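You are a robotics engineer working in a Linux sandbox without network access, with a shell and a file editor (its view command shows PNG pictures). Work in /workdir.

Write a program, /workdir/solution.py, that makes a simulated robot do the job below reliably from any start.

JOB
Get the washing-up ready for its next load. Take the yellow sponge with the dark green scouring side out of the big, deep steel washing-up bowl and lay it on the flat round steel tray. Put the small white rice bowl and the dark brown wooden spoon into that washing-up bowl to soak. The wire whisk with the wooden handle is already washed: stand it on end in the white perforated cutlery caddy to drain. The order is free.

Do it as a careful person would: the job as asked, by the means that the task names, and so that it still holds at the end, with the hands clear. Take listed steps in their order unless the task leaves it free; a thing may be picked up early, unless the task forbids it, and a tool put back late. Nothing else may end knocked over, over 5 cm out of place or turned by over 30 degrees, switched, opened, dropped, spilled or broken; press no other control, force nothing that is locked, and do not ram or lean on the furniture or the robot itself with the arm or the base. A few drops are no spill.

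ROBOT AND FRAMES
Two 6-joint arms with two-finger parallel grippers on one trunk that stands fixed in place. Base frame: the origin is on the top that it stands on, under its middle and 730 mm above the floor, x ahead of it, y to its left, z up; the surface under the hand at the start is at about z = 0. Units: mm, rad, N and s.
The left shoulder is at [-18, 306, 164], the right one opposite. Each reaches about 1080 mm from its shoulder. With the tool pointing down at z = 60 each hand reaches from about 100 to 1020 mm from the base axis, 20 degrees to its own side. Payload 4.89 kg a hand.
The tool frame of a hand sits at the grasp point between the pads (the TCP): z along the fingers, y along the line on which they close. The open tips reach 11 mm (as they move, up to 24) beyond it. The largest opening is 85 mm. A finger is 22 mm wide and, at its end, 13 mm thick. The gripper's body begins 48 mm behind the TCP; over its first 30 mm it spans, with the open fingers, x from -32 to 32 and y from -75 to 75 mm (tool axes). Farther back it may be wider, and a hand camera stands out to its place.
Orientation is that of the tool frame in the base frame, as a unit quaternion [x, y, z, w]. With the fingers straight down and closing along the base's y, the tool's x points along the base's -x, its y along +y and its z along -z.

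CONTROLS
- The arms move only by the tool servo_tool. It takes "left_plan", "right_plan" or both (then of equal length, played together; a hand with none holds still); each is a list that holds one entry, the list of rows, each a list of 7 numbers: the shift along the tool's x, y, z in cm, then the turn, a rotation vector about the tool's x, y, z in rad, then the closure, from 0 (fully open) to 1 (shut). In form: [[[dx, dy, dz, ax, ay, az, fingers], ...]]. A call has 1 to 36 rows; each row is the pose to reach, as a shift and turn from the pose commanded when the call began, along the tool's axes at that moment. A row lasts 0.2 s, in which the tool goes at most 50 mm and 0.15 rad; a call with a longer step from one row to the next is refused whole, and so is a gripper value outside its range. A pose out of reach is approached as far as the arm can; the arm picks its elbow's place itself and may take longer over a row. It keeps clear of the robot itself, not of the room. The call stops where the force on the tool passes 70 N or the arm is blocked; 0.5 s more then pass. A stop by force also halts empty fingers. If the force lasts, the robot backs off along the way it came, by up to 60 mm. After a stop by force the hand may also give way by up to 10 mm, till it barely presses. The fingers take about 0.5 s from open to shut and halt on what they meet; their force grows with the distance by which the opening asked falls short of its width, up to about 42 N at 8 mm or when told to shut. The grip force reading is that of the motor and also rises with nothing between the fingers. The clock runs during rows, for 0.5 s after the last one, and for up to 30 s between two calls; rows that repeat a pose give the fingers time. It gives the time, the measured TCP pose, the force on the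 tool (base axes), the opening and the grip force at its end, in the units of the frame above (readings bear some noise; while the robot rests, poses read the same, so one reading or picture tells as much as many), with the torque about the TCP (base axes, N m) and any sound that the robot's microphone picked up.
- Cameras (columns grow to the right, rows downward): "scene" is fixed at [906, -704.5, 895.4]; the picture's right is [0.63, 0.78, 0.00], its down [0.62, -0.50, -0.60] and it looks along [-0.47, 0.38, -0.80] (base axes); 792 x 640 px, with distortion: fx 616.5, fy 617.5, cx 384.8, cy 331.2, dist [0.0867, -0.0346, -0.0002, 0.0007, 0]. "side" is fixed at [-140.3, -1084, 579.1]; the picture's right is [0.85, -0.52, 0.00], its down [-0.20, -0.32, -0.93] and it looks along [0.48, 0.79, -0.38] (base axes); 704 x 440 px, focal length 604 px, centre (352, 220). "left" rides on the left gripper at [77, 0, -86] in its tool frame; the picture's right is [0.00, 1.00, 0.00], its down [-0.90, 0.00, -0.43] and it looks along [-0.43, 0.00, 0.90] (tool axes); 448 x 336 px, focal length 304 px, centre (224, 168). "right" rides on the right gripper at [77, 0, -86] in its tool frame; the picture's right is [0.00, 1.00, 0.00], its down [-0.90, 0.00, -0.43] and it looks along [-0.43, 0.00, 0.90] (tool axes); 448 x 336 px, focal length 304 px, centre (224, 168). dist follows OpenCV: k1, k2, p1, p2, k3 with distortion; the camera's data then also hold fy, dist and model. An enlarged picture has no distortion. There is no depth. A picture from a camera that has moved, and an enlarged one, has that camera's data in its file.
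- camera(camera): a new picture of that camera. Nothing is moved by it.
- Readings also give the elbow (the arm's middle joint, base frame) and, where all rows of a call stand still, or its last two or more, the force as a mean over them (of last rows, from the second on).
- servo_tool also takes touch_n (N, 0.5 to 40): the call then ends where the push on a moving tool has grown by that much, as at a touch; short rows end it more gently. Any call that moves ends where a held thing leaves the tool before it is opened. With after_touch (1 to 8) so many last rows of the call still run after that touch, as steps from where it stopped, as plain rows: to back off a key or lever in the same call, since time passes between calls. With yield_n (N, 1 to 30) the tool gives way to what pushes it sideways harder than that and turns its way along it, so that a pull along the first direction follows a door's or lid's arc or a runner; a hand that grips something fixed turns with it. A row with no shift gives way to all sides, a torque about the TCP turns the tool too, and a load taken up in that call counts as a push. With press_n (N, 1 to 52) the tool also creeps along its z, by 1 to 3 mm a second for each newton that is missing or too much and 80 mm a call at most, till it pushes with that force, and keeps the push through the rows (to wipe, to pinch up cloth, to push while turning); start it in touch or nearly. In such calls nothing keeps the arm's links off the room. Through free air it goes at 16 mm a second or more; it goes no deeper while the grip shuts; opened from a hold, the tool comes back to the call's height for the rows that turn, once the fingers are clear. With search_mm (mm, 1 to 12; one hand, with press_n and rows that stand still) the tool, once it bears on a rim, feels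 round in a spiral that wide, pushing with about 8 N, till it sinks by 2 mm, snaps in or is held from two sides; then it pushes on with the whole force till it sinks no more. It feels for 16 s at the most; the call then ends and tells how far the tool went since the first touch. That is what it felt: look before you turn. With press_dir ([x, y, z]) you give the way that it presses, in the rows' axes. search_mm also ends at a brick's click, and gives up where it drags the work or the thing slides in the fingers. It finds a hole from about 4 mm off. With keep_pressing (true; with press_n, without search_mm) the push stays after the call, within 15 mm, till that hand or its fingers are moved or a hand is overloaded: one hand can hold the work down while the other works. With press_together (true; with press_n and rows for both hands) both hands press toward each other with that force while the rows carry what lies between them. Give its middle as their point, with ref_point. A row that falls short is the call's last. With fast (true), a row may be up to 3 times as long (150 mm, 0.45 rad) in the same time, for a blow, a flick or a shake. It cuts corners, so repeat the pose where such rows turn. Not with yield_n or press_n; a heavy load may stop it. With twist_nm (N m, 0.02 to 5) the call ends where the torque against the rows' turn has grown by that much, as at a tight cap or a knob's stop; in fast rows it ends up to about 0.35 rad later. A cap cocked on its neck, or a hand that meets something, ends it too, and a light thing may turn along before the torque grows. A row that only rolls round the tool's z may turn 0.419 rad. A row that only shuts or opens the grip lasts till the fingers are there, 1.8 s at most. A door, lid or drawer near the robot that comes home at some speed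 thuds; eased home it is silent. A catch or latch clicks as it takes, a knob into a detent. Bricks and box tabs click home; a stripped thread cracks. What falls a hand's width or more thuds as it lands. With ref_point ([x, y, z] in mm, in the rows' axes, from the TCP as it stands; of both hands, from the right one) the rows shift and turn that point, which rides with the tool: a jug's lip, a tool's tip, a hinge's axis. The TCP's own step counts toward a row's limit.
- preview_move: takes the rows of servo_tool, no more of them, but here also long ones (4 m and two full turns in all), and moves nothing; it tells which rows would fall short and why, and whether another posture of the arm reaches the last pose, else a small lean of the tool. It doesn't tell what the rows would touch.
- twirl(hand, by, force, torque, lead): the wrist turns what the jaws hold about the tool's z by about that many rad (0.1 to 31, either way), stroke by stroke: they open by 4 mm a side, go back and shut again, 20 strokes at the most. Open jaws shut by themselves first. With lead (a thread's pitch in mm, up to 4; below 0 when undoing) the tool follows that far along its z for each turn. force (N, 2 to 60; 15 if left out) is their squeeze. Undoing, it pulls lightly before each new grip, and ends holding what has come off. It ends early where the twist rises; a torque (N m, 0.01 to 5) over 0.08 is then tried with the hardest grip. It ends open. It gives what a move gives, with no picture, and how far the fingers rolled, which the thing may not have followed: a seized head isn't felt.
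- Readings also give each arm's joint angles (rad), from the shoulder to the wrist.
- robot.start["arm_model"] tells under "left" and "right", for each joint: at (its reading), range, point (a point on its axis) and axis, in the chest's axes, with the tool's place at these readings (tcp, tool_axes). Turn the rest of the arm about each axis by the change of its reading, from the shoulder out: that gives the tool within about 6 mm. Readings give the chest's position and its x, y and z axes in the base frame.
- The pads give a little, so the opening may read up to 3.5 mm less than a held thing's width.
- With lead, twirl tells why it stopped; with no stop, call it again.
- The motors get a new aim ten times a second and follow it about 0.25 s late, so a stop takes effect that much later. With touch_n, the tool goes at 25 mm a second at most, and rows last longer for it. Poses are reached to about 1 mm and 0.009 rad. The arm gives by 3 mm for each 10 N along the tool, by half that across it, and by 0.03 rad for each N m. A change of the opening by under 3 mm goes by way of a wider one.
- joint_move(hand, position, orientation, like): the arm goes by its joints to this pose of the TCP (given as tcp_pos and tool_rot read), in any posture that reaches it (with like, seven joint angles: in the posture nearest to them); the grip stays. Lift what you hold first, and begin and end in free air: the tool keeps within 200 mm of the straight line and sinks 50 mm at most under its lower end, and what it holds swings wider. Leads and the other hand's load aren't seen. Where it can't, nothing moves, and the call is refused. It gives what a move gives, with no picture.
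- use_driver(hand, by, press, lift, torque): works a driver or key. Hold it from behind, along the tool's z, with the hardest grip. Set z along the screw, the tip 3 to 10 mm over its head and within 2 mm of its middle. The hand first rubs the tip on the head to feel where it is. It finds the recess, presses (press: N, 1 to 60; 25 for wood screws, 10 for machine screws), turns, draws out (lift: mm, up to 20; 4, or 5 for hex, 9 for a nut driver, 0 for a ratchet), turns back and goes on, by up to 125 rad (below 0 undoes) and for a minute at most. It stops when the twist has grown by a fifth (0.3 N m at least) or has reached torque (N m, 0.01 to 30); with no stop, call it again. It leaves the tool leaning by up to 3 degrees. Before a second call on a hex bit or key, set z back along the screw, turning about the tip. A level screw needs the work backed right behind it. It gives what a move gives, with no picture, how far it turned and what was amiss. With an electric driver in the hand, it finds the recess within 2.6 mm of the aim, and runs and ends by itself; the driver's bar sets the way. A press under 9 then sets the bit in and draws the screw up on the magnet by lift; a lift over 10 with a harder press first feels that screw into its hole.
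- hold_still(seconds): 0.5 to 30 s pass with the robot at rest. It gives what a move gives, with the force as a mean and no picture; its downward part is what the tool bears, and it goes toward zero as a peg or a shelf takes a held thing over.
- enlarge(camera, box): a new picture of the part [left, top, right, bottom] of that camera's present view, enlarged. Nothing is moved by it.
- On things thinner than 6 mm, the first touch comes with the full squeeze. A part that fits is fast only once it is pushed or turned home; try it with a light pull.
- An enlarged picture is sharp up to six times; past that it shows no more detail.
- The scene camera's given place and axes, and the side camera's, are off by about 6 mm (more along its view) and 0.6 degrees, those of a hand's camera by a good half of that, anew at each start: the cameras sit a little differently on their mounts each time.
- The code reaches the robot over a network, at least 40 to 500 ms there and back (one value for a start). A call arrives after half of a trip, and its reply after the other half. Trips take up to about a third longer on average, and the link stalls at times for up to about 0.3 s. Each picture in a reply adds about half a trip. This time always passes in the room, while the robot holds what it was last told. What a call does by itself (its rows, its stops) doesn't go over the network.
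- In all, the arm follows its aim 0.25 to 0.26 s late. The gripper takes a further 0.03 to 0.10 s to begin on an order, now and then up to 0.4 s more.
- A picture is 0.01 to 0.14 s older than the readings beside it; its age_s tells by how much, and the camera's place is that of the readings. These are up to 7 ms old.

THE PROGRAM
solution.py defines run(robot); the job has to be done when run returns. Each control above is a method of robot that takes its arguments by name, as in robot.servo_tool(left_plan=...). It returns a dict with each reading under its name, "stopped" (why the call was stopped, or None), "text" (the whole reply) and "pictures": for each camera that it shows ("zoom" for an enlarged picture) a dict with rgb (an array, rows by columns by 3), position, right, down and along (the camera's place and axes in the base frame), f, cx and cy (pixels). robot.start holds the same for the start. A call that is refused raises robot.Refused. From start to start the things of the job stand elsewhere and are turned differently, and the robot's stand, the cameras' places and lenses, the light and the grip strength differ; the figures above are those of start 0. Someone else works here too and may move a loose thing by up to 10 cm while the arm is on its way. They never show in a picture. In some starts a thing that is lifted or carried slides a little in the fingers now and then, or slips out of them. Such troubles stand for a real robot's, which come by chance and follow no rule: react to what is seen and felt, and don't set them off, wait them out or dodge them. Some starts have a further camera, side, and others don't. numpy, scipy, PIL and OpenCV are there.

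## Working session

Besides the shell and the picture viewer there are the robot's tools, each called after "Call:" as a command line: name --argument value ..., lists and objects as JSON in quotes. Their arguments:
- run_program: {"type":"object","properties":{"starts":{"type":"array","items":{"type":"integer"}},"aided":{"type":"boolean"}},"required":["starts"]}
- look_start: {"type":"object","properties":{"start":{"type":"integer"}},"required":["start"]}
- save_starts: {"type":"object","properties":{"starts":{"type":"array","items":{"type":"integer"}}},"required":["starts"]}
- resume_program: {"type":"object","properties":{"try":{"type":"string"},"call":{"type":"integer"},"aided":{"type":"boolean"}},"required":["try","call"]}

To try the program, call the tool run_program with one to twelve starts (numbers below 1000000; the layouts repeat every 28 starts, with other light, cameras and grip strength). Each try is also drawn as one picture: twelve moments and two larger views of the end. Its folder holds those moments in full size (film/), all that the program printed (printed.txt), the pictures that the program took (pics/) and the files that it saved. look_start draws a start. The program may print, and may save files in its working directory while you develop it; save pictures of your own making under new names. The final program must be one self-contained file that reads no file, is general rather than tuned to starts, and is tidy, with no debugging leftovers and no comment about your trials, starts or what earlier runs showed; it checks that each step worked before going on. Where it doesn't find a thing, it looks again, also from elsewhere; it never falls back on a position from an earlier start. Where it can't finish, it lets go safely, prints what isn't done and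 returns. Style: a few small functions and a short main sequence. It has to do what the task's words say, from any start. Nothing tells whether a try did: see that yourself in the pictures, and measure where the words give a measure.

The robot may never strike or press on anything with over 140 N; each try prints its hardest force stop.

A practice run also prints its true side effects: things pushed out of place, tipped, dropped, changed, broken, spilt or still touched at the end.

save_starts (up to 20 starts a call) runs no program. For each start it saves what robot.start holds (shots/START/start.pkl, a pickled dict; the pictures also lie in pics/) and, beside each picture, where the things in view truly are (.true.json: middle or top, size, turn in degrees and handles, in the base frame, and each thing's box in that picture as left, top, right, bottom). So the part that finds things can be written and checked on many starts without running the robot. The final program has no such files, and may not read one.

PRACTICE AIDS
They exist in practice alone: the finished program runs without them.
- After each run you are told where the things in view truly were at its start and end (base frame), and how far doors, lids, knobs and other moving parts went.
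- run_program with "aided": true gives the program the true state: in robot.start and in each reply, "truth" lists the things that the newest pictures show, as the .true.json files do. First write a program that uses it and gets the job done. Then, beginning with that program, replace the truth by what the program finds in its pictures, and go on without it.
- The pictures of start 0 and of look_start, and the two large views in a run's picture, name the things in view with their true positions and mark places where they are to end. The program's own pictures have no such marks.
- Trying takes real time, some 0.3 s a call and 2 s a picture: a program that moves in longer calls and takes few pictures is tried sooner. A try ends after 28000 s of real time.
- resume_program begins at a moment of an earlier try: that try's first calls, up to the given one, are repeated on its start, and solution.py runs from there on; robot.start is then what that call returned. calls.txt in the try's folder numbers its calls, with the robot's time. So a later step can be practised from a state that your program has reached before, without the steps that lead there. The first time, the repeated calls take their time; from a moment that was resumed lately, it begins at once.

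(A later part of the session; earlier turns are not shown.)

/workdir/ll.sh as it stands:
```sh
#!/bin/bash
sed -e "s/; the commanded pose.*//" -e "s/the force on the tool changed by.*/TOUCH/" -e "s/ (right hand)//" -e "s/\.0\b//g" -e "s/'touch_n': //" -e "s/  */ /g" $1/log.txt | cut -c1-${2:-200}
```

```bash
cd /workdir && ./ll.sh runs/052_start1033 200 | sed -n 150,400p
```

```text
== confirm spoon
 PIC 22 [ 469. -144. 165.] mount [1 0 0]
 see spoon 0 
 240.1 10 {4} [534, -104.5, 48.9] F [-0.8, 0, 1] gap 27.8 0.6 stopped in row 9: TOUCH
!! RETRY in take stopped in row 9: TOUCH
!! RETRY in advance stopped in row 9: TOUCH
== recover
 242.5 9 [532.9, -106.2, 193.4] F [-0.2, 0.4, 0.6] gap 27.8 0.1 
== advance spoon False
== locate basin
 246.1 13 [630.1, -396.3, 340.3] F [0.4, -0.6, 0.8] gap 85.4 0.2 
 PIC 23 [ 599. -402. 451.] mount [1 0 0]
 see basin 2.4 [598, -408, 0] yaw 0
 see spoon 2.5 [485, -120, 37] yaw 22 slope -19
== locate spoon
 251 13 [515, -103.3, 247.6] F [0.4, -1.1, 0] gap 85.4 0.1 
 PIC 24 [ 488. -120. 358.] mount [1 0 0]
 see tray 1.4 [590, -54, 0] yaw 0
 see spoon 11 [486, -115, 37] yaw 21 slope -19
 PLAN plan_drag spoon 108 ([22, 0, 28], 22, 'skew', 0, 8, 'tilt', 19, [459, -166, 80]) 21.4s
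 PLAN plan_carry spoon 459 ([22, 0, 115], 28, 'skew', 0, 2, 'tilt', 19, [661, -402, 127]) 1.3s
== take spoon
 277.7 5 [508.1, -106.6, 191.8] F [0.5, 0.3, 0.8] gap 28.5 0 
 282 18 {4} [510, -105.6, 104.9] F [0.3, -0.1, 0] gap 28.5 0 
== confirm spoon
 PIC 25 [ 470. -122. 212.] mount [1 0 0]
 see spoon 6.2 [485, -114, 37] yaw 21 slope -19
 284.9 9 {4} [507, -105, 60.5] F [0.4, 0.2, 0] gap 28.5 0.1 
 289.5 20 {3} [508, -105, 37.2] F [-0.5, 0.9, 0.2] gap 28.5 0.1 
 290.5 2 [508.5, -105.9, 38.5] F [0.5, 0, -0.6] gap 28.5 0 
 292.1 3 [508.5, -105.8, 38.5] F [1, -0.1, 0.9] gap 10.3 25.2 
== confirm spoon
 PIC 26 [ 468. -122. 145.] mount [1 0 0]
 see spoon 1.3 [485, -116, 37] yaw 23 slope -19
 295.2 11 [507, -107.6, 227] F [0.1, -0.2, -0.3] gap 10.3 25.8 
 297.5 8 [468.3, -138.6, 223.7] F [0, 0, 0.7] gap 10.3 25.5 
 298.9 4 {4} [469.8, -140.8, 204.6] F [0.4, -0.3, -0.3] gap 10.3 25.6 
** DROP 2 [ 451. -141. 0.]
 300.3 3 [469.8, -140.8, 204.6] F [-0.3, 0.5, -0.6] gap 37.8 0.1 ['heard: thud']
!! RETRY in advance test drop
== recover
 301.7 3 [469.8, -140.8, 204.5] F [-0.8, -0.1, 0] gap 0 20.9 
 303.1 3 [469.8, -140.8, 204.5] F [1.6, 0.2, -0.6] gap 28 0 
 304.3 3 [469.7, -141, 224.9] F [0.5, -0.5, 0.2] gap 28 0 
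== advance spoon False
== locate basin
 307.9 13 [627.2, -424.7, 340.4] F [-0.8, 0.3, 0.7] gap 85.1 0.1 
 PIC 27 [ 601. -409. 451.] mount [1 0 0]
 see basin 2.4 [596, -408, 0] yaw 0
== locate spoon
 312.4 13 [477.8, -144.5, 244.3] F [0.5, 0.4, 0.6] gap 85.1 0 
 PIC 28 [ 447. -150. 355.] mount [1 0 0]
 see tray 1.3 [588, -54, 0] yaw 0
 see spoon 5.1 [448, -215, 3] yaw -18 slope 0
 PLAN plan_drag spoon 10 ([22, 0, 64], 21, 'skew', 0, 1, 'tilt', 0, [365, -188, 25]) 17.1s
== drag spoon
 334.1 9 [419.5, -204.6, 192.7] F [-0.1, -1.2, -0.4] gap 21.1 0.1 
 339.3 23 {4} [417.4, -204.7, 79.9] F [-0.4, 0, -0.2] gap 21.1 0 
== confirm spoon
 PIC 29 [ 346. -182. 166.] mount [1 0 0]
 see spoon 7.3 [447, -213, 3] yaw -18 slope -0
 342.4 10 {4} [415.1, -204.1, 32.9] F [0, -0.1, 0.3] gap 21.1 0 
 344.9 19 {3} [415.3, -202.9, 24.3] F [-0.1, -0.5, 0.5] gap 21.2 0.1 stopped in row 10: TOUCH
 345.9 2 [416.1, -203.2, 24] F [0, 0.2, 0.4] gap 20.9 0.1 
 347.3 3 [416.1, -203.2, 24.2] F [-0.7, 0.1, 0.5] gap 10.1 25.4 
 348.1 1 {4} [416.2, -203.3, 26.4] F [0.3, 0.3, 1] gap 10.1 25.2 
 350.9 11 {6} [365, -188.3, 27.3] F [0.5, 0.5, -0.1] gap 10.1 25.7 
== recover
 352.3 3 [365, -188.4, 27.2] F [0.1, 1.2, 0] gap 20.9 0.1 
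 354.9 10 [364.4, -189.7, 193.1] F [0.3, -0.5, -0.5] gap 20.9 0 
== advance spoon True
== locate basin
 361 25 [568.5, -425.1, 337.5] F [-0.2, 0.7, -0.2] gap 85.1 0 
 PIC 30 [ 599. -409. 448.] mount [1 0 0]
 see basin 2.5 [596, -404, 0] yaw 0
 see spoon 1.1 [392, -196, 3] yaw -16 slope -0
== locate spoon
 365.6 12 [371.5, -215.6, 211.1] F [0.2, 0.6, 0.4] gap 85.1 0 
 PIC 31 [ 393. -191. 322.] mount [1 0 0]
 see spoon 11.2 [395, -196, 3] yaw -17 slope 0
 PLAN plan_carry spoon 371 ([22, 0, 95], 28, 'skew', 0, 2, 'tilt', 0, [645, -365, 123]) 1.3s
== take spoon
 373.8 22 [395.3, -197.8, 194] F [0.4, -0.2, -0.6] gap 28 0 
 379 23 {4} [392.5, -195.1, 79.1] F [0.1, 0.8, -0.1] gap 28 0 
== confirm spoon
 PIC 32 [ 321. -173. 166.] mount [1 0 0]
 see spoon 8.7 [397, -199, 3] yaw -17 slope -0
 382 10 {4} [396.4, -199.4, 34.2] F [0.3, -1.2, -0.1] gap 28 0 
 384.7 20 {3} [396.6, -197.7, 23.9] F [0.9, -0.5, 0.8] gap 28 0.2 stopped in row 10: TOUCH
 385.7 2 [395.6, -198.3, 24.7] F [-0.1, -0.1, -0.7] gap 28 0.1 
 387.1 3 [395.6, -198.3, 24.6] F [0, 0.3, -0.3] gap 10.2 25.5 
== confirm spoon
 PIC 33 [ 323. -176. 111.] mount [1 0 0]
 see spoon 59 [397, -199, 3] yaw -17 slope -0
 390.1 10 [395.9, -199.3, 205.5] F [-0.6, 0.5, -0.2] gap 10.2 26.2 
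 393.8 24 [523.7, -316.6, 208.6] F [-0.4, -0.3, -0.4] gap 0.1 20.9 stopped in row 16: the held thing left the tool
!! RETRY in advance stopped in row 16: the held thing left the tool
== recover
 395 3 [523.5, -316.4, 208.7] F [-0.6, 1.3, 0.2] gap 0.1 20.4 
 396.4 3 [523.5, -316.4, 208.6] F [-1.3, -0.1, -0.1] gap 28.2 0.1 
 397.6 3 [524.5, -316.8, 229.1] F [-0.9, -0.1, 0.3] gap 28.2 0.1 
== advance spoon True
== locate basin
 401.1 12 [583.7, -372.3, 338.5] F [0.2, -0.1, -0.4] gap 85 0.1 
 PIC 34 [ 597. -403. 450.] mount [1 0 0]
 see basin 2.8 [600, -406, 0] yaw 0
 see spoon 1.2 [531, -318, 3] yaw 53 slope 0
== locate spoon
 404.9 10 [541.1, -324.4, 215] F [0.3, 0.4, 0.4] gap 85 0.1 
 PIC 35 [ 590. -352. 317.] mount [1 0 0]
 see spoon 1.5 [530, -317, 3] yaw 53 slope 0
 PLAN plan_drag spoon inf None 16.2s
 PLAN plan_carry spoon inf None 0.2s
== make_room spoon
== locate basin
 425.7 8 [573.1, -390.7, 339.9] F [0.3, 1.2, 0] gap 85 0 
 PIC 36 [ 603. -407. 451.] mount [1 0 0]
 see basin 2.5 [600, -404, 0] yaw 0
 see spoon 1.1 [530, -314, 3] yaw 54 slope 0
== locate tray
 430.6 13 [554.9, -59, 297.8] F [0.6, 0.4, -0.2] gap 85 0 
 PIC 37 [589. -53. 408.] mount [1 0 0]
 see tray 2.3 [592, -50, 0] yaw 0
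== locate caddy
 436.3 19 [225.2, -370.8, 257.9] F [0.3, -0.5, -0.1] gap 85 0 
 PIC 38 [ 227. -404. 368.] mount [1 0 0]
 see caddy 2.5 [222, -402, 0] yaw 66
 443.6 23 [494, -343.2, 192.8] F [0.3, 0.1, 0.3] gap 0.2 20.6 
 446.4 11 {4} [493.4, -342.6, 141.4] F [0.7, 0, -1] gap 0.2 21.3 
 451.4 22 {35} [458.1, -321.9, 144.9] F [6.2, -2.6, 2.8] gap 0.2 21.2 
 452.4 2 [468.1, -327.9, 143] F [0, -0.1, -0.3] gap 0.2 20.9 
 453.8 4 [468.2, -328.4, 192.2] F [0.2, -0.6, 0.2] gap 0.2 21 
== locate basin
 459.1 20 [577.7, -429.9, 338.9] F [-0.3, -0.2, -0.2] gap 85.2 0 
 PIC 39 [ 600. -405. 450.] mount [1 0 0]
 see basin 1.7 [576, -392, 0] yaw 0
== advance spoon True
== locate basin
 462.6 4 [554.7, -416.4, 339.2] F [-1.2, -0.3, -0.7] gap 85.2 0 
 PIC 40 [ 577. -392. 450.] mount [1 0 0]
 see basin 2.5 [576, -390, 0] yaw 0
== locate spoon
 467.3 8 [520.8, -343.8, 214] F [0.1, 0.4, 0.8] gap 85.2 0.1 
 PIC 41 [ 534. -314. 325.] mount [1 0 0]
 see basin 1.1 [576, -392, 0] yaw 0
 see spoon 1.4 [505, -328, 48] yaw 52 slope 27
 471.1 7 [520.7, -343.1, 312.7] F [-0.1, 0, -0.7] gap 85.2 0 
```

```bash
cd /workdir && ./ll.sh runs/052_start1033 200 | sed -n 400,480p; cat src/f_job.py
```

```text
# ---------------------------------------------------------------- looking round

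LEFT_OUT_OF_THE_WAY = frame((330, 560, 480), -X, -Z)
# Points of the table to look at, and from how far, that together show all that the right arm can work on.
LOOKOUTS = [(600, -450, 600), (440, -620, 560), (290, -380, 540), (90, -170, 500), (320, -110, 520), (470, 100, 580),
            (620, -130, 560)]
VIEW_DISTANCE = {'basin': 450, 'tray': 410, 'caddy': 370, 'bowl': 360, 'sponge': 320, 'spoon': 320, 'whisk': 330}


def viewpoint(things, start, target, distance, name):
    """A tool pose from which the camera looks down at the target past the arm, and at the named thing past the rest."""
    room = Room(things)
    points = placed(things[name], balls_of(name)[:, :3]) if name in HALF_THICKNESS else np.array([target])
    options = list(product(range(0, 360, 20), (0, -12, 12, -25, 25)))
    eyes = np.array([shift(*target) @ turn(Z, yaw) @ turn(X, 180 + tilt) @ shift(z=-distance) for yaw, tilt in options])
    tools, depths = eyes @ np.linalg.inv(CAMERA), np.linspace(60, distance + target[2] - 215, 5)
    cone = np.column_stack([placed(CAMERA, np.outer(depths, Z)), depths / depths[-1] * 55])
    costs = room.cost([tools], 85) + np.minimum(room.cost([tools], 85, cone), 80) + np.abs(options)[:, 1]
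    costs += 150 * Room(things, name).hides(points, eyes[:, None, :3, 3]).mean(axis=1)
    costs += 3 * np.nan_to_num(np.abs(joints_of(tools) - joints_of(start)).sum(axis=1))
    if costs.min() == np.inf:
        raise Retry('no place to look from')
    return tools[np.argmin(costs)]


class Observer:
    """Keeps track of where the things are, with the right hand's camera."""

    def __init__(self, robot, hand):
        self.robot, self.hand = robot, hand
        self.things, self.done, self.area = {}, set(), None
        self.mount_votes = mount_scores(robot.start['pictures']['right'])

    def snap(self):
        picture = self.robot.camera(camera='right')['pictures']['right']
        if self.hand.opening == 85:
            self.mount_votes += mount_scores(picture)
        return picture

    def snap_of(self, target, distance, name=None):
        goal, self.hand.opening = viewpoint(self.things, self.hand.pose, target, distance, name), 85
        self.hand.follow(Room(self.things).route(self.hand.pose, goal, 85))
        return self.snap()

    def view_of(self, picture):
        return View(picture, MOUNT_ERRORS[self.mount_votes.argmax()], self.hand.read('finger_gap'))

    def recognise(self, views, names):
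        """Note where these things show, and return which do. What lies far from the job's area is not part of it."""
        found = {}
        for name in names:
            sightings = [(pose, sureness) for pose, sureness in (find(view, name, self.things) for view in views)
                         if sureness >= 1 and not (self.area and self.area.clutter_height(centre_of(name, pose)) > 135)]
            if sightings:
                found[name] = self.things[name] = surest(sightings)[0]
        return found

    def survey(self):
        pictures = []
        for x, y, distance in LOOKOUTS:
            with suppress(Retry):
                pictures.append(self.snap_of((x, y, 0), distance))
        views = [self.view_of(picture) for picture in pictures]
        self.recognise(views, [*RIMS, 'cup'])
        self.area = Room(self.things) if len(self.things) > 4 else None
        self.recognise(views, WAYS_TO_LIE)

    def lookouts_for(self, name, spacing=200):
        """Where it should be and where it belongs, the former from the sides, then all the rest, nearest first."""
        known = [other for other in (name, DESTINATION.get(name)) if other in self.things]
        spots = [(centre_of(other, self.things[other]), VIEW_DISTANCE[name], other) for other in known]
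        spots += [(centre + aside, *rest) for centre, *rest in spots[:1] for aside in circle(60, 3)]
        grid = np.array(list(product(range(-100, 800, spacing), range(-750, 150, spacing), [0.0])))
        grid[:, :2] += np.random.uniform(0, spacing, 2)
        grid = grid[self.area.clutter_height(grid) < 135] if self.area else grid
        nearest_first = sorted(grid, key=lambda point: length(point - spots[0][0]) if spots else 0)
        return spots + [(point, 450, None) for point in nearest_first]

    def locate(self, name):
        """Look at a thing afresh, and for it if it is not where it should be."""
        names = [other for other in VIEW_DISTANCE if other not in self.done]
        for lookout in self.lookouts_for(name):
            with suppress(Retry):
                if name in self.recognise([self.view_of(self.snap_of(*lookout))], names):
                    return
        raise Stuck(f'the {name} is nowhere to be seen')

    def confirm(self, name):
        """From where the hand is, check that the thing lies as it did; from a steep view, note more exactly how."""
        view, before = self.view_of(self.snap()), self.things[name]
        points = coloured_part(name)[:, :3] if name in WAYS_TO_LIE else circle(66, 40, 60)
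        pose, sureness = find(view, name, self.things)
        if sureness < 1:
            hidden = Room(self.things, name).hides(placed(before, points), view.eye).any()
            moved = not hidden and view.share_shown(before, np.vstack([points - 9 * Y, points + 9 * Y])) > 0.3
        else:
            apart = length(placed(pose, points)[:, None] - placed(before, points))
            moved, end_for_end = apart.min(axis=1).max() > 15, apart.diagonal().max() > 25
            if moved or (unit(view.eye - centre_of(name, pose))[2] > 0.6 and not end_for_end):
                self.things[name] = pose
        if moved:
            raise Retry(f'the {name} has moved')

    def check_off(self, name):
        """Look whether a thing is where it belongs; what is to soak has to lie low in the basin."""
        self.locate(name)
        pose, vessel = self.things[name], self.things[DESTINATION[name]]
        spread = length((placed(pose, balls_of(name)[:, :3]) - vessel[:3, 3])[:, :2]).max()
        soaks = spread < 150 and centre_of(name, pose)[2] < 55
        if {'whisk': stands(pose), 'sponge': spread < 110 and lies_flat(pose)}.get(name, soaks):
            self.done.add(name)
        return name in self.done


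# ---------------------------------------------------------------- the steps of the job

# The cost of a grasp from which it is worth sliding the thing to a better place first, and of a slide that is no use.
AWKWARD, HOPELESS = 45, 400


class Worker:
    """Moves the things with the right hand."""

    def __init__(self, hand, observer):
        self.hand, self.observer, self.things = hand, observer, observer.things
        self.held, self.grasp, self.taken_at = None, None, None
        self.tried, self.drags, self.unmoved = [], Counter(), list(INNER_WALLS)

    def rise(self):
        self.hand.go(raised(self.hand.pose, load_of(self.held, self.grasp) if self.held else NO_LOAD))

    def hover_over(self, tool):
        load = load_of(self.held, self.grasp) if self.held else NO_LOAD
        self.hand.follow(Room(self.things, self.held).route(self.hand.pose, raised(tool, load), self.grasp.gap, load))

    def lower_to(self, tool):
        if stopped := self.hand.feel(tool):
            raise Retry(stopped)

    def reach_round(self, name, grasp):
        """Bring the open fingers down on both sides of a thing; beside a thin one they feel for the table."""
        self.grasp, self.hand.opening = grasp, grasp.gap
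        tool = tool_for(grasp, self.things[name])
        self.tried.append(tool)
        self.hover_over(tool)
        self.lower_to(shift(z=55) @ tool)
        self.observer.confirm(name)
        tool = tool_for(grasp, self.things[name])
        self.lower_to(shift(z=9) @ tool)
        self.hand.feel(shift(z=-14 if name in HALF_THICKNESS else 0) @ tool, 3, 1.2)
        if name in HALF_THICKNESS:
            self.hand.go(shift(z=0.6 + tip_reach(grasp.squeeze) - tip_reach(grasp.gap)) @ self.hand.pose)

    def grip(self, name):
        self.hand.set_opening(self.grasp.squeeze)
        if not self.hand.holds_something():
            raise Retry(f'the fingers missed the {name}')

    def take(self, name, grasp):
        self.reach_round(name, grasp)
        self.grip(name)
        if name in HALF_THICKNESS:
            self.observer.confirm(name)
        self.held, self.taken_at = name, self.hand.pose
        self.rise()

    def set_down(self, tool):
        """Lower the held thing till it bears on something."""
        if not self.hand.feel(shift(z=12) @ tool):
            self.hand.feel(shift(z=-90 if self.held == 'spoon' else -14) @ tool, 2, 1.5)

    def put(self, place):
        self.hover_over(place)
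        self.tried.append(place)
        self.lower_to(shift(z=90 if self.held == 'spoon' else 35) @ place)
        self.set_down(place)
        self.let_go()

    def let_go(self):
        name, self.held = self.held, None
        pose = self.hand.pose @ np.linalg.inv(self.grasp.pose)
        fallen_flat = frame((*pose[:2, 3], 2 * FLOOR), Z, pose[:3, 2] * (1, 1, 0))
        self.things[name] = {'spoon': fallen_flat, 'whisk': self.things[DESTINATION[name]]}.get(name, pose)
        self.hand.set_opening(max(self.grasp.gap, 75 * (name == 'sponge')))
        self.hand.go(withdrawn(name, self.hand.pose), 10)
        self.rise()

    def drag(self, name, grasp, end):
        self.drags[name] += 1
        self.reach_round(name, grasp)
        if grasp.squeeze < grasp.gap:
            self.grip(name)
            self.hand.feel(shift(z=2) @ self.hand.pose)
        self.hand.feel(shift(z=(self.hand.pose - end)[2, 3]) @ end, 6)
        self.things[name] = shift(z=(end - self.hand.pose)[2, 3]) @ self.hand.pose @ np.linalg.inv(grasp.pose)
        self.recover()

    def make_room(self, name):
        """Push a vessel a little away from a thing that cannot be got at; each only once, to keep it near its place."""
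        for vessel in self.unmoved:
            self.observer.locate(vessel)
        vessel, (start, end, clear) = plan_nudge(name, self.things, self.unmoved)
        self.grasp, self.hand.opening = Grasp(np.eye(4), 0, 0), 0
        self.hover_over(start)
        self.lower_to(start)
        self.unmoved.remove(vessel)
        self.hand.feel(end, 35, 2)
        self.hand.go(self.hand.pose @ np.linalg.inv(end) @ clear)
        self.rise()
        self.observer.locate(vessel)

    def put_back(self):
        """Take what the hand still holds back to where it was; note where it was let go or lost."""
        self.hand.set_opening(self.grasp.squeeze)
        if self.hand.holds_something():
            with suppress(Retry):
                self.rise()
                self.hover_over(self.taken_at)
        if self.hand.holds_something():
            self.set_down(shift(z=(self.taken_at - self.hand.pose)[2, 3]) @ self.hand.pose)
        self.things[self.held] = shift(*(self.hand.pose - self.taken_at)[:2, 3]) @ self.things[self.held]
        self.held = None

    def recover(self):
        """Empty the hand, open it and lift it clear."""
        if self.held:
            self.put_back()
        if self.grasp and self.hand.opening < self.grasp.gap:
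            self.hand.set_opening(self.grasp.gap)
        self.rise()

    def advance(self, name, last_resort):
        """One go at a thing: carry it to its place, or first slide it clear if it is awkward to take."""
        self.observer.locate(DESTINATION[name])
        if self.observer.check_off(name):
            return
        cost = awkwardness(Room(self.things, name), name, self.things[name], self.tried)
        if name in HALF_THICKNESS and cost > AWKWARD + 4 * self.drags[name] ** 2:
            plan = plan_drag(name, self.things, self.tried)
            if plan.cost < min(cost, HOPELESS):
                return self.drag(name, plan.grasp, plan.end)
        plan = plan_carry(name, self.things, self.tried)
        if plan is NO_PLAN and last_resort:
            return self.make_room(name)
        if plan is NO_PLAN:
            raise Stuck(f'there is no room to move the {name}')
        self.take(name, plan.grasp)
        self.put(plan.end)
        self.observer.check_off(name)


def run(robot):
    hand, attempts = Hand(robot, 'right'), Counter()
    observer = Observer(robot, hand)
    worker = Worker(hand, observer)
    with suppress(Retry):
        Hand(robot, 'left').go(LEFT_OUT_OF_THE_WAY, 40)
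    observer.survey()
    while todo := [name for name in DESTINATION if name not in observer.done and attempts[name] < 16]:
        name = min(todo, key=lambda name: attempts[name] // 4)
        try:
            worker.advance(name, last_resort=attempts[name] >= 4)
        except Retry as trouble:
            print(f'{name}: {trouble}')
            with suppress(Retry):
                worker.recover()
            attempts[name] += 3 * isinstance(trouble, Stuck)
        attempts[name] += 1
    with suppress(Retry):
        hand.go(shift(z=100) @ hand.pose)
    left_over = [name for name in DESTINATION if name not in observer.done]
    print('Not done: ' + ', '.join(left_over) if left_over else 'All done.')
```

```bash
cd /workdir && cat src/d2_col.py src/d_see.py src/e_hand.py
```

```text
# ---------------------------------------------------------------- finding the other things by their colours

# How a thing can lie: its middle's height, its top's, its roll, and the least and most length and width it shows.
# A spoon that lies on top of something tells its height by its length, and may have rolled onto its edge.
ON_TOP = [(z, z, 0, (193, 207), (5, 50)) for z in (30, 45, 60, 75)]
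WAYS_TO_LIE = {'sponge': [(41, 77, 0, (100, 150), (22, 90)), (17, 34, -90, (95, 150), (55, 100))],
               'spoon': [(3, 4, 0, (110, 260), (18, 50)), *ON_TOP], 'whisk': [(8.5, 9, 0, (64, 125), (11, 32))]}
MISFIT_ALLOWED = {'sponge': 0.9, 'spoon': 0.7, 'whisk': 0.7}
NEAR = {'sponge': 10, 'spoon': 35, 'whisk': 35}


@cache
def coloured_part(name):
    """Balls (x, y, z, radius) that outline the part of a thing that is told by its colour."""
    if name == 'sponge':
        grid = np.array(list(product(*(np.linspace(-1, 1, count) for count in (21, 4, 13)))))
        angle, radius, z = (grid[(np.abs(grid) == 1).sum(axis=1) > 1] * (0.428, 11, 33.5) + 132 * Y).T
        return np.column_stack([radius * np.sin(angle), radius * np.cos(angle) - 132, z, np.full(len(z), 3)])
    z, radius = {'spoon': ((5, 130, 154, 165, 176, 190), (5.7, 3.5, 4, 12, 15.5, 11)),
                 'whisk': ((6, 20, 60, 81), (7.5, 8.5, 8.5, 6))}[name]
    return np.array([(0, 0, h, np.interp(h, z, radius)) for h in np.arange(z[0], z[-1] + 1, 3)])


def colour_masks(view, name):
    """Where the picture has the colour of a thing, from faintly (as under water) to clearly."""
    light = np.log(cv2.GaussianBlur(view.rgb, (0, 0), 0.6) + 0.1)
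    red, yellow = light[..., 0] - light[..., 1], light[..., 1] - light[..., 2]
    if name == 'cup':
        tint, levels = yellow, [1.1]
    elif name == 'sponge':
        tint = np.maximum(-red, yellow / 2) * ((red < 0.1) & (yellow > 0.03) & (yellow < 1.1))
        levels = [0.1, 0.15, 0.22]
    else:
        tint = red * ((yellow > 0.53 * red) == (name == 'whisk'))
        levels = [0.02, 0.045] * (name == 'spoon') + [0.09, 0.16, 0.26]
    return [((tint > level) & view.open).astype(np.uint8) for level in levels]


class Patch:
    """The outline, or a part of it, of an area of a thing's colour in a view."""

    def __init__(self, view, mask, contour):
        self.view, self.mask, self.rays = view, mask, view.rays[contour[:, 1], contour[:, 0]]
        outline = contour[view.inner[contour[:, 1], contour[:, 0]]]
        self.outline, self.whole = outline[::len(outline) // 90 + 1], len(outline) == len(contour)

    @cached_property
    def away(self):
        return cv2.distanceTransform(self.view.open & (1 - self.mask), cv2.DIST_L2, 3)

    def rectangle(self, height):
        """The pose, the length and the width of a level rectangle round it."""
        middle, sizes, degrees = cv2.minAreaRect(self.view.on_level(self.rays, height)[:, :2].astype(np.float32))
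        return shift(*middle) @ turn(Z, degrees + 90 * np.argmax(sizes)), max(sizes), min(sizes)

    def misfits(self, centres, radii):
        """How far its outline is from that of some balls, and how far each ball lies from the colour."""
        scale = self.view.project(centres)[1]
        distances = self.view.outside(self.outline, centres, radii), self.view.sample(self.away, centres) / scale
        return np.concatenate(distances) / (1 + 1 / scale.mean())


def contours_in(mask):
    contours = cv2.findContours(mask, cv2.RETR_EXTERNAL, cv2.CHAIN_APPROX_NONE)[0]
    return [contour[:, 0] for contour in contours if cv2.contourArea(contour) > 120]


def patches_of(view, name):
    patches = (Patch(view, mask, contour) for mask in colour_masks(view, name) for contour in contours_in(mask))
    return [patch for patch in patches if len(patch.outline) > 20]


def patches_near(view, name, pose):
    """For each strength of the colour, all the outlines that run close to a thing at this pose."""
    balls = coloured_part(name)
    for mask in colour_masks(view, name):
        points = np.vstack([np.zeros((0, 2), int), *contours_in(mask)])
        patch = Patch(view, mask, points[view.outside(points, placed(pose, balls[:, :3]), balls[:, 3]) < NEAR[name]])
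        if len(patch.outline) > 30:
            yield patch


def centre_of(name, pose):
    return placed(pose, coloured_part(name)[:, :3]).mean(axis=0) if name in WAYS_TO_LIE else pose[:3, 3]


def off_the_table(name, pose):
    return name == 'spoon' and centre_of(name, pose)[2] > 12


def fitted(name, pose, patch, leeway):
    """The pose near this one that fits the patch best, and how good the fit is, from 1 up.
    The leeway is for shifts (mm) and turns (degrees) along the base's axes."""
    balls, pivot = coloured_part(name), centre_of(name, pose)
    if off_the_table(name, pose) and patch.rectangle(pivot[2])[2] < 18:
        balls = np.column_stack([balls[:, :3], np.sqrt(balls[:, 3]) + 0.5])

    def moved(change):
        step = change * leeway
        return shift(*pivot + step[:3]) @ turn(step[3:], 1) @ shift(*-pivot) @ pose

    def misfits(change):
        return np.r_[patch.misfits(placed(moved(change), balls[:, :3]), balls[:, 3]), change]

    best = least_squares(misfits, np.zeros(6), lambda change: approx_fprime(change, misfits, 0.3 / np.array(leeway)),
                         loss='soft_l1', max_nfev=15, ftol=0.01)
    return moved(best.x), MISFIT_ALLOWED[name] * len(patch.outline) / (2 * best.cost + 1)


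def lying_poses(name, patch):
    """Ways in which the thing could lie on a level surface to give the patch."""
    for height, top, roll, lengths, widths in WAYS_TO_LIE[name]:
        level, long, wide = patch.rectangle(top)
        if lengths[0] < long < lengths[1] and widths[0] < wide < widths[1]:
            lying = turn(X, roll) if name == 'sponge' else frame(-coloured_part(name)[:, 2].mean() * X, Z, X)
            yield from (level @ turn(Z, flip) @ shift(z=height) @ lying for flip in (0, 180))


def propped_poses(patch, room):
    """Ways in which the spoon could lie with one end down and the rest across another thing to give the patch."""
    level, long, _ = patch.rectangle(4)
    rays = placed(level, np.outer((-0.5, 0.5), long * X)) - patch.view.eye
    for order, lifted in product((1, -1), np.eye(2)):
        ends = [patch.view.on_level(rays[::order], 4 + height * lifted[:, None]) for height in range(8, 130, 4)]
        poses = np.array([frame(handle, Z, head - handle) for handle, head in ends])
        clear = room.clearance(placed(poses, balls_of('spoon')[1:-1, :3])).min(axis=1) > 4
        for k in np.flatnonzero(clear[1:] & ~clear[:-1]):
            if abs(length(ends[k][1] - ends[k][0]) - 200) < 12:
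                yield poses[k]


def wires_shown(view, whisk):
    """How much more of fine lines there is where the whisk's wires would be than beside them."""
    across, along = np.meshgrid(np.arange(-24, 25, 1.5), np.arange(90, 172, 2))
    points = placed(whisk, np.dstack([0 * along, across, along]))
    lines = np.tanh(np.abs(np.diff(view.sample(view.light, points), 2)) / 0.08)
    inside = (np.abs(across) <= np.interp(along, (104, 135), (3, 10)))[:, 1:-1]
    return (lines[inside].mean() - lines[~inside].mean()) * (view.sample(view.inner, points).mean() > 0.8)


def surest(sightings):
    return max(sightings, key=lambda sighting: sighting[1], default=(None, 0))


def sightings_anywhere(view, name, things):
    """Where the whole thing shows, each with how sure that is; in doubt, it lies on the table."""
    for patch in patches_of(view, name):
        guesses = [*lying_poses(name, patch)]
        if guesses and name == 'spoon':
            guesses += propped_poses(patch, Room(things, name))
        for guess in guesses:
            pose, sureness = fitted(name, guess, patch, (30, 30, 0.05, 0.05, 0.05, 20))
            wires = wires_shown(view, pose) / 0.07 if name == 'whisk' else 1
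            if min(sureness, wires) >= 1 and view.share_shown(pose, coloured_part(name)[:, :3]) > 0.9:
                yield pose, sureness * wires * (0.7 if off_the_table(name, pose) else 1)


def sightings_near(view, name, known):
    """The same where it was known to lie, for which a part of it and a looser fit will do."""
    for patch in patches_near(view, name, known):
        pose, sureness = fitted(name, known, patch, (2, 2, 0.05, 0.05, 0.05, 2))
        if length(placed(pose - known, coloured_part(name)[:, :3])).max() < 15:
            yield pose, 2 * sureness


def sightings_under_water(view, known, basin):
    """The same for a spoon that was let go over the basin; a straight strip of its handle on the floor will do."""
    if length((centre_of('spoon', known) - basin[:3, 3])[:2]) > 110:
        return
    dark = view.light < cv2.GaussianBlur(view.light, (0, 0), 10)
    for mask in colour_masks(view, 'spoon'):
        for contour in contours_in(mask & dark):
            strip, long, wide = Patch(view, mask, contour).rectangle(8)
            along, aside, _ = (basin - strip)[:3, 3] @ strip[:3, :3]
            if long > max(50, 4 * wide) and abs(aside) < 90 and abs(along) < 100:
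                yield strip @ frame((along - 100, 0, 8), Z, X), 1


def handle_shows_in(view, caddy):
    """Whether the view looks down into the caddy and the whisk's handle shows in its opening."""
    rim = ((view.on_level(view.rays, 107) - caddy[:3, 3]) @ caddy[:3, :3])[..., :2]
    handle = colour_masks(view, 'whisk')[0] & (radius_round(rim, CORES['caddy']) < 11)
    return unit(view.eye - caddy[:3, 3])[2] > 0.96 and handle.sum() * (view.eye[2] / view.focal) ** 2 > 100


def find(view, name, things):
    """Where the view shows a thing, and how sure that is; less than 1 does not count."""
    if name in RIMS:
        return find_vessel(view, name, things.get(name))
    if name == 'cup':
        boxes = (patch.rectangle(70) for patch in patches_of(view, name) if patch.whole)
        return surest([(pose, 2 * wide / long) for pose, long, wide in boxes if 55 < wide < long < 170])
    if name == 'whisk' and 'caddy' in things and handle_shows_in(view, things['caddy']):
        return things['caddy'], np.inf
    best, known = surest(sightings_anywhere(view, name, things)), things.get(name)
    if known is not None and (best[1] < 1 or off_the_table(name, known)):
        best = surest([best, *sightings_near(view, name, known)])
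    if known is not None and best[1] < 1 and name == 'spoon' and 'basin' in things:
        best = surest(sightings_under_water(view, known, things['basin']))
    return best


# ---------------------------------------------------------------- what the hand's camera shows

CAMERA = frame((77, 0, -86), Y, np.array([-0.43, 0, 0.902]))
MOUNT_ERRORS = np.array(list(product(range(-13, 14), repeat=3)))
CELL = 2.0
AREA = np.dstack(np.meshgrid(CELL * np.arange(576) - 200, CELL * np.arange(640) - 860))


class View:
    """A picture from the hand, with its colours taken relative to the table's and the robot itself left out."""

    def __init__(self, picture, mount_error, gap):
        given = frame(np.array(picture['position']), np.array(picture['right']), np.array(picture['along']))
        self.tool, self.axes, self.focal = given @ np.linalg.inv(CAMERA), given[:3, :3].T, picture['f']
        self.eye = given[:3, 3] + self.tool[:3, :3] @ mount_error
        self.middle = np.array([picture['cx'], picture['cy']]) - 0.5
        rgb = picture['rgb'].astype(np.float32)
        pixels = (np.dstack(np.indices(rgb.shape[:2])[::-1]) - self.middle) / self.focal
        self.rays = unit(np.dstack([pixels, np.ones(rgb.shape[:2])]) @ self.axes)
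        self.open = np.ones(rgb.shape[:2], bool)
        for *centre, radius in robot_balls(self.tool, gap) - (*self.eye, 0):
            if length(centre) > radius + 20:
                self.open &= self.rays @ centre < np.sqrt(dot(centre, centre) - radius ** 2)
        self.inner = cv2.erode(self.open.astype(np.uint8), np.ones((5, 5)), borderValue=0) > 0
        grey = self.open & (np.ptp(rgb, axis=2) < 0.2 * rgb[..., 1])
        self.rgb = rgb / (np.median(rgb[grey], axis=0) if grey.any() else np.float32(150))
        self.light = np.log(self.rgb.mean(axis=2) + 0.2)

    def project(self, points):
        """Pixels, and how many pixels a millimetre spans there."""
        local = (points - self.eye) @ self.axes.T
        scale = self.focal / np.maximum(local[..., 2], 1)
        return self.middle + local[..., :2] * scale[..., None], scale

    def outside(self, pixels, centres, radii):
        """How far, in mm, each pixel lies outside the outline of some balls."""
        spots, scale = self.project(centres)
        return ((length(pixels[:, None] - spots) + 0.5) / scale - radii).min(axis=1)

    def on_level(self, rays, height):
        return self.eye + rays * (height - self.eye[2]) / np.minimum(rays[..., 2:], -0.05)

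    def from_above(self, image, height):
        """An image of this view as a map of the area at this height."""
        lens = np.array([[self.focal, 0, self.middle[0]], [0, self.focal, self.middle[1]], Z])
        grid = np.column_stack([CELL * X, CELL * Y, np.r_[AREA[0, 0], height] - self.eye])
        return cv2.warpPerspective(image.astype(np.float32), lens @ self.axes @ grid, AREA.shape[1::-1],
                                   flags=cv2.INTER_LINEAR | cv2.WARP_INVERSE_MAP)

    def sample(self, image, points):
        pixels = self.project(points)[0].astype(np.float32).reshape(-1, points.shape[-2], 2)
        return cv2.remap(np.asarray(image, np.float32), pixels, None, cv2.INTER_LINEAR).reshape(points.shape[:-1])

    def share_shown(self, pose, points):
        return self.sample(self.inner, placed(pose, points)).mean()


def robot_balls(tool, gap):
    """Balls (base frame) that cover what the camera can see of the robot."""
    fingers = [(x, s * (gap / 2 + 5 + 0.3 * back), tip_reach(gap) - 4 - back, 9 + 0.2 * back)
               for s, x, back in product((-1, 1), (-7, 0, 7), range(0, 60, 6))]
    hand = np.vstack([fingers, hand_balls(gap)[12:29] + (0, 0, 0, 6)])
    side, elbow = (part[0] for part in skeleton(joints_of(tool[None]))[:2])
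    body = [(*point, radius) for a, b, radius in MAST + own_links(side, elbow) if np.isfinite(b).all()
            for point in np.linspace(a, b, int(2 * length(b - a) / radius) + 2)]
    return np.vstack([np.column_stack([placed(tool, hand[:, :3]), hand[:, 3]]), body])


def mount_scores(picture):
    """How well each offset of the camera from its given place fits the edges of the fully open pads."""
    view = View(picture, np.zeros(3), 85)
    edges = [((9, 42.5, 11), (-9, 42.5, 11), -Y), ((-11, 42.5, 8), (-11, 42.5, -22), -Y),
             ((11, 44, 11), (11, 48, 11), Z), ((11, 44, 8), (11, 44, -22), Y)]
    sides = [np.vstack([(np.linspace(a, b, 8) + step * across) * (1, finger, 1)
                        for (a, b, across), finger in product(edges, (-1, 1))]) for step in (0.7, -0.7)]
    image = np.log(cv2.GaussianBlur(view.rgb.mean(axis=2), (0, 0), 0.8) + 0.1)
    bright, dark = (view.sample(image, placed(view.tool, points - MOUNT_ERRORS[:, None])) for points in sides)
    return np.tanh(2 * (bright - dark)).sum(axis=1)


# ---------------------------------------------------------------- finding the vessels by their rims

# For each height, the radii of the edges there, below 0 where it gets darker outward; and the match that counts.
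RIMS = {'basin': {137: (146, 154, -160, 164)}, 'tray': {40: (-132, 140, -147), 4: (-51, 56, -93)},
        'caddy': {106: (3, -11)}, 'bowl': {60: (63.5, -68)}, 'jug': {144: (59,), 3: (-38, 42)}}
MATCH_NEEDED = {'basin': 0.27, 'tray': 0.35, 'caddy': 0.5, 'bowl': 0.36, 'jug': 0.5}


def slopes(image):
    """The slope at each pixel as a complex number, with all clear edges counting the same."""
    slope = cv2.Sobel(image, cv2.CV_32F, 1, 0) + np.complex64(1j) * cv2.Sobel(image, cv2.CV_32F, 0, 1)
    return slope / np.hypot(np.abs(slope), np.float32(0.15))


@cache
def rim_spectrum(name, height, yaw):
    cells = np.fft.ifftshift(AREA - AREA[len(AREA) // 2, AREA.shape[1] // 2], axes=(0, 1))
    radius = radius_round(cells @ turn(Z, yaw)[:2, :2], CORES.get(name, 0)).astype(np.float32)
    weight = sum(np.sign(edge) * np.exp(-((radius - abs(edge)) / 1.6) ** 2) for edge in RIMS[name][height])
    return fft2((slopes(radius) * weight / np.abs(weight).sum()).astype(np.complex64)).conj()


def find_vessel(view, name, known):
    """Its pose and how sure that is, from 1 up. A part of the rim will do where the vessel was known to stand."""
    yaws, spectra = range(0, 90, 6) if name in CORES else [0], 0
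    for height in RIMS[name]:
        blur = max(0.3 * CELL * view.focal / max(view.eye[2] - height, 60), 0.4)
        level = view.from_above(cv2.GaussianBlur(view.light, (0, 0), blur), height)
        plain = view.from_above(view.open & (np.ptp(view.rgb, axis=2) < 0.3), height)
        edges = fft2(slopes(level) * (cv2.blur(plain, (3, 3)) > 0.99))
        spectra += edges * np.array([rim_spectrum(name, height, yaw) for yaw in yaws])
    matches = ifft2(spectra).real / len(RIMS[name])
    turned, row, column = np.unravel_index(matches.argmax(), matches.shape)
    pose, sureness = shift(*AREA[row, column]) @ turn(Z, yaws[turned]), matches.max() / MATCH_NEEDED[name]
    if known is not None and length((pose - known)[:3, 3]) < 12:
        sureness *= 2.5 if name == 'bowl' else 1.5
    return pose, sureness


# ---------------------------------------------------------------- moving the hand

class Hand:
    """One arm, with its latest readings."""

    def __init__(self, robot, side):
        self.robot, self.side, self.state, self.opening = robot, side, robot.start, 85

    def read(self, name):
        return self.state[f'{self.side}_{name}']

    @property
    def pose(self):
        pose = shift(*self.read('tcp_pos'))
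        pose[:3, :3] = Rotation.from_quat(self.read('tool_rot')).as_matrix()
        return pose

    def holds_something(self):
        return self.read('finger_gap') > 1.2 and self.read('gripper_force') > 3

    def play(self, steps, **stops):
        """One call: poses in the tool's own axes. Returns why it stopped early, or None."""
        steps = np.asarray(steps)
        rows = np.column_stack([steps[:, :3, 3] / 10, Rotation.from_matrix(steps[:, :3, :3]).as_rotvec(),
                                np.full(len(steps), 1 - self.opening / 85)])
        try:
            self.state = self.robot.servo_tool(**{f'{self.side}_plan': [rows.tolist()]}, **stops)
        except self.robot.Refused as refusal:
            raise Retry(f'a move was refused: {refusal}') from refusal
        return self.state['stopped']

    def follow(self, poses):
        """Go through the poses in free air."""
        for part in np.array_split(poses, len(poses) // 34 + 1):
            stopped = self.play(np.linalg.inv(self.pose) @ np.concatenate([part, part[-1:]]))
            if stopped or length(self.pose[:3, 3] - part[-1, :3, 3]) > 12:
                raise Retry(stopped or 'the arm did not arrive')

    def go(self, goal, step=20.0):
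        self.follow(straight(self.pose, goal, step))

    def feel(self, goal, force=4, step=5.0):
        """Go gently toward the goal. Returns what stopped the hand on the way, or None."""
        poses = straight(self.pose, goal, step)
        for part in np.array_split(poses, len(poses) // 36 + 1):
            if stopped := self.play(np.linalg.inv(self.pose) @ part, touch_n=force):
                return stopped
        return None

    def set_opening(self, opening):
        self.opening = opening
        self.play([np.eye(4)] * 3)
```

```bash
cd /workdir && ./ll.sh runs/052_start1045 200 | sed -n 1,140p | cut -c1-150
```

```text
 4.4 16 [329.4, 559.7, 481.6] F [0.5, 0.4, -0.4] gap 85.3 0.2 
 9.4 21 [589.3, -420.1, 488.3] F [-0.2, 0, 0.1] gap 85.1 0 
 PIC 1 [ 602. -452. 597.] mount [ 2 -2 -4]
 13.2 10 [449.4, -588.9, 449.1] F [-0.8, -0.3, 0.3] gap 85.1 0.1 
 PIC 2 [ 440. -621. 558.] mount [ 2 -1 -4]
 17.8 12 [279.7, -351, 428.3] F [0.7, 0.4, 0.2] gap 85.1 0 
 PIC 3 [ 292. -382. 538.] mount [ 2 -1 -4]
 21.8 13 [59.5, -163.6, 390.3] F [-0.3, -0.2, -1.1] gap 85.1 0.1 
 PIC 4 [ 94. -170. 499.] mount [ 2 -1 -4]
 26 11 [298.3, -84.9, 410.7] F [0.6, 0.9, 0.5] gap 85.1 0.1 
 PIC 5 [ 320. -111. 520.] mount [ 2 -1 -4]
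 30 11 [442.1, 117.2, 469.7] F [-0.7, 0.4, -0.6] gap 85.1 0.1 
 PIC 6 [472. 100. 579.] mount [ 2 -1 -4]
 33.8 11 [609.9, -100.3, 449.1] F [-0.1, -0.3, 0] gap 85.1 0.1 
 PIC 7 [ 623. -131. 558.] mount [ 2 -1 -4]
 see basin 2 [598, -408, 0] yaw 0
 see tray 1.4 [582, -104, 0] yaw 0
 see tray 1.9 [584, -100, 0] yaw 0
 see tray 2.1 [588, -102, 0] yaw 0
 see caddy 1.8 [290, -352, 0] yaw 12
 see caddy 1.5 [290, -348, 0] yaw 12
 see bowl 1.1 [148, -168, 0] yaw 0
 see bowl 1.4 [148, -170, 0] yaw 0
 see bowl 1.3 [146, -168, 0] yaw 0
 see jug 1.5 [494, 204, 0] yaw 0
 see cup 1.6 [385, -665, 0] yaw 110
 see cup 1.7 [397, -653, 0] yaw 115
 see sponge 4.1 [646, -422, 41] yaw -1
 see spoon 1.2 [569, -905, 3] yaw 110 slope -0
 see spoon 7.9 [298, -129, 3] yaw -90 slope 0
 see spoon 5.7 [301, -127, 3] yaw -90 slope 0
 see spoon 9.1 [301, -126, 3] yaw -91 slope -0
 see whisk 35.2 [334, 16, 8] yaw 179
 see whisk 27 [333, 19, 8] yaw 179
== advance sponge False
== locate tray
 44.2 8 [588.6, -69, 300.7] F [0.1, 0.9, 0.1] gap 85.1 0.1 
 PIC 8 [ 590. -102. 410.] mount [ 2 -1 -4]
 see tray 2.1 [588, -102, 0] yaw 0
 see spoon 5.1 [305, -126, 3] yaw -91 slope -0
== locate sponge
 48.6 13 [668.5, -394.4, 249.9] F [0.2, 0.4, -0.4] gap 85.1 0.2 
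 PIC 9 [ 649. -420. 359.] mount [ 3 -2 -6]
 see sponge 3.1 [647, -423, 41] yaw -1
 PLAN plan_carry sponge 15 ([0, 0, 39], 60, 'skew', 0, 0, 'tilt', 0, [576, -102, 63]) 0.3s
== take sponge
 53.5 12 [643.2, -416.7, 191.9] F [-0.2, 0.7, -0.2] gap 60.1 0.1 
 56.5 12 {4} [649, -416.8, 134.6] F [0.8, 0.2, 0.8] gap 60.1 0 
== confirm sponge
 PIC 10 [ 575. -417. 220.] mount [ 3 -2 -6]
 see sponge 1.9 [648, -423, 41] yaw -1
 59.8 10 {4} [649.1, -416.3, 88.6] F [0.3, -0.5, -0.7] gap 60.1 0.1 
 62 8 {3} [648.3, -415, 80.6] F [0.1, -0.7, -0.1] gap 60.1 0.1 
 63.9 3 [648.4, -415, 81] F [-0.1, 0, 0.1] gap 13.3 9.8 
 66.6 10 [644.9, -415.6, 245.2] F [-1, 0.2, -0.5] gap 13.3 9.6 
== put
 71.4 21 [577.6, -100.2, 224.9] F [-0.1, 0.2, -1.2] gap 13.3 10.2 
 77.9 26 {4} [576, -102.5, 97.2] F [-0.3, -0.2, -1.1] gap 13 10.5 
 79.6 5 {4} [576.6, -103.1, 74.3] F [0.2, 0, -0.2] gap 14.2 9.3 
 83.7 17 {2} [576.3, -101.1, 51.1] F [-0.6, 0.4, 1] gap 14.2 8.5 
 85.3 3 [576.1, -101.1, 51.2] F [-0.1, 0.3, 0.1] gap 75.6 0.1 
 87.2 6 [561.7, -101, 47.4] F [-0.4, 0.7, 0.1] gap 75.6 0.1 
 89.6 9 [563.3, -100.9, 198.9] F [0.9, -0.4, 0.8] gap 75.6 0.2 
== locate sponge
 93.8 16 [577.1, -94, 242.2] F [-0.1, -0.3, 0] gap 85.1 0 
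 PIC 11 [ 610. -100. 351.] mount [ 3 -2 -6]
 see tray 1.4 [590, -102, 0] yaw 0
 see sponge 7.6 [601, -106, 24] yaw -91
== advance bowl False
== locate basin
 98.5 12 [575.6, -384.7, 338.3] F [0.3, 0.5, 0.9] gap 85.1 0 
 PIC 12 [ 598. -411. 447.] mount [ 3 -2 -6]
 see basin 2 [596, -408, 0] yaw 0
== locate bowl
 104.1 19 [115.6, -177.7, 249.1] F [-0.6, 0.8, 0] gap 85.1 0 
 PIC 13 [ 149. -173. 358.] mount [ 3 -2 -6]
 see bowl 3.4 [148, -170, 0] yaw 0
 see spoon 6.8 [300, -128, 3] yaw -90 slope 0
 see whisk 4.9 [337, 18, 9] yaw 179
 PLAN plan_carry bowl 38 ([63, 0, 59], 36, 'skew', 0, 0, 'tilt', 10, [624, -436, 62]) 1.7s
== take bowl
 113.3 25 [162.4, -168.9, 216.2] F [0.4, 0.1, -0.3] gap 36.4 0 
 118.8 24 [210.8, -169.6, 195.6] F [0.2, -1.1, 0.6] gap 36.4 0.1 
 122.8 17 {4} [210.9, -170.3, 114.4] F [0.5, 0.6, 0.7] gap 36.4 0.2 
== confirm bowl
 PIC 14 [227. -95. 198.] mount [ 3 -2 -6]
 see bowl 0.7 [110, -214, 0] yaw 0
!! RETRY in confirm the bowl has moved
!! RETRY in take the bowl has moved
!! RETRY in advance the bowl has moved
== recover
 125.1 6 [210, -170.6, 196.5] F [-0.2, 0, 1] gap 36.4 0 
== advance bowl False
== locate basin
 129.6 17 [571.8, -422.4, 338.9] F [0.4, 0.9, -0.9] gap 85.2 0.1 
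 PIC 15 [ 601. -407. 448.] mount [ 3 -2 -6]
 see basin 2.1 [596, -408, 0] yaw 0
== locate bowl
 135.4 19 [168.5, -194.5, 251.4] F [-0.3, 0.4, 0.8] gap 85.2 0 
 PIC 16 [ 150. -171. 360.] mount [ 2 -1 -4]
 see bowl 0.9 [108, -212, 0] yaw 0
 see spoon 12.1 [300, -128, 3] yaw -90 slope 0
 see whisk 7.1 [337, 17, 9] yaw 179
 141.2 18 [597.7, -438.7, 248.8] F [0.1, -0.1, -0.2] gap 85.2 0 
 PIC 17 [ 599. -407. 358.] mount [ 2 -1 -4]
 see basin 1.2 [602, -408, 0] yaw 0
 see bowl 0.5 [620, -462, 0] yaw 0
 146.6 16 [225.5, -192, 246.8] F [0.2, -0.8, -1.4] gap 85.2 0.1 
 PIC 18 [ 206. -168. 356.] mount [ 2 -1 -4]
 see bowl 1.2 [108, -212, 0] yaw 0
 see spoon 7.7 [301, -127, 3] yaw -90 slope 0
 see whisk 16.1 [336, 18, 9] yaw 180
 PLAN plan_carry bowl 38 ([61, 16, 59], 36, 'skew', 0, 0, 'tilt', 10, [640, -423, 62]) 1.5s
== take bowl
 153 9 [172.6, -195.9, 197.8] F [0.5, 0.4, 1.1] gap 36.3 0.1 
 157 17 {4} [165.8, -198.4, 114.6] F [-0.4, -0.3, -0.2] gap 36.3 0.1 
== confirm bowl
 PIC 19 [ 162. -122. 198.] mount [ 2 -1 -4]
 see bowl 2.2 [110, -216, 0] yaw 0
 160 10 {4} [170.6, -198.1, 67] F [-0.4, 0.5, 0] gap 36.3 0 
 162.1 7 {3} [172.9, -199, 58.8] F [0.1, 0.3, -0.5] gap 36.3 0.1 
 163.6 3 [172.6, -198.9, 61.3] F [-2.5, 0.6, 9.5] gap 7.7 42.3 
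 166.2 10 [167.6, -199.5, 222.9] F [4.9, 2.3, -5.6] gap 11.6 42.9 
== put
 170.7 19 [637.5, -424.9, 214.4] F [0.3, -0.6, -2.1] gap 5 40.5 
!! RETRY in put the arm did not arrive
!! RETRY in advance the arm did not arrive
== recover
 172 3 [637.4, -424.7, 214.5] F [-0.3, -0.5, -1.7] gap 5 41.1 
 173.3 3 [638, -424.6, 234.4] F [0, -0.6, -1.8] gap 5 40.7 
 177.8 19 [173.3, -199.3, 227.8] F [0.5, -0.3, -1.9] gap 5 40.5 
 179.5 31 {4} [173.9, -198.9, 212.8] F [2.2, -0.1, -1.7] gap 5 40.8 stopped in row 5: TOUCH
 180.9 3 [173, -199.3, 213] F [-1, -0.5, 0.2] gap 36.4 0 ['heard: thud']
 182.2 3 [172.8, -199.9, 232.9] F [0, 0.1, 0.1] gap 36.4 0.1 
== advance bowl False
== locate basin
 186.9 18 [580.3, -433.5, 337] F [0.8, -0.3, -1.3] gap 84.6 0.1 
 PIC 20 [ 603. -410. 446.] mount [ 2 -1 -7]
 see basin 2.4 [596, -410, 0] yaw 0
== locate bowl
```

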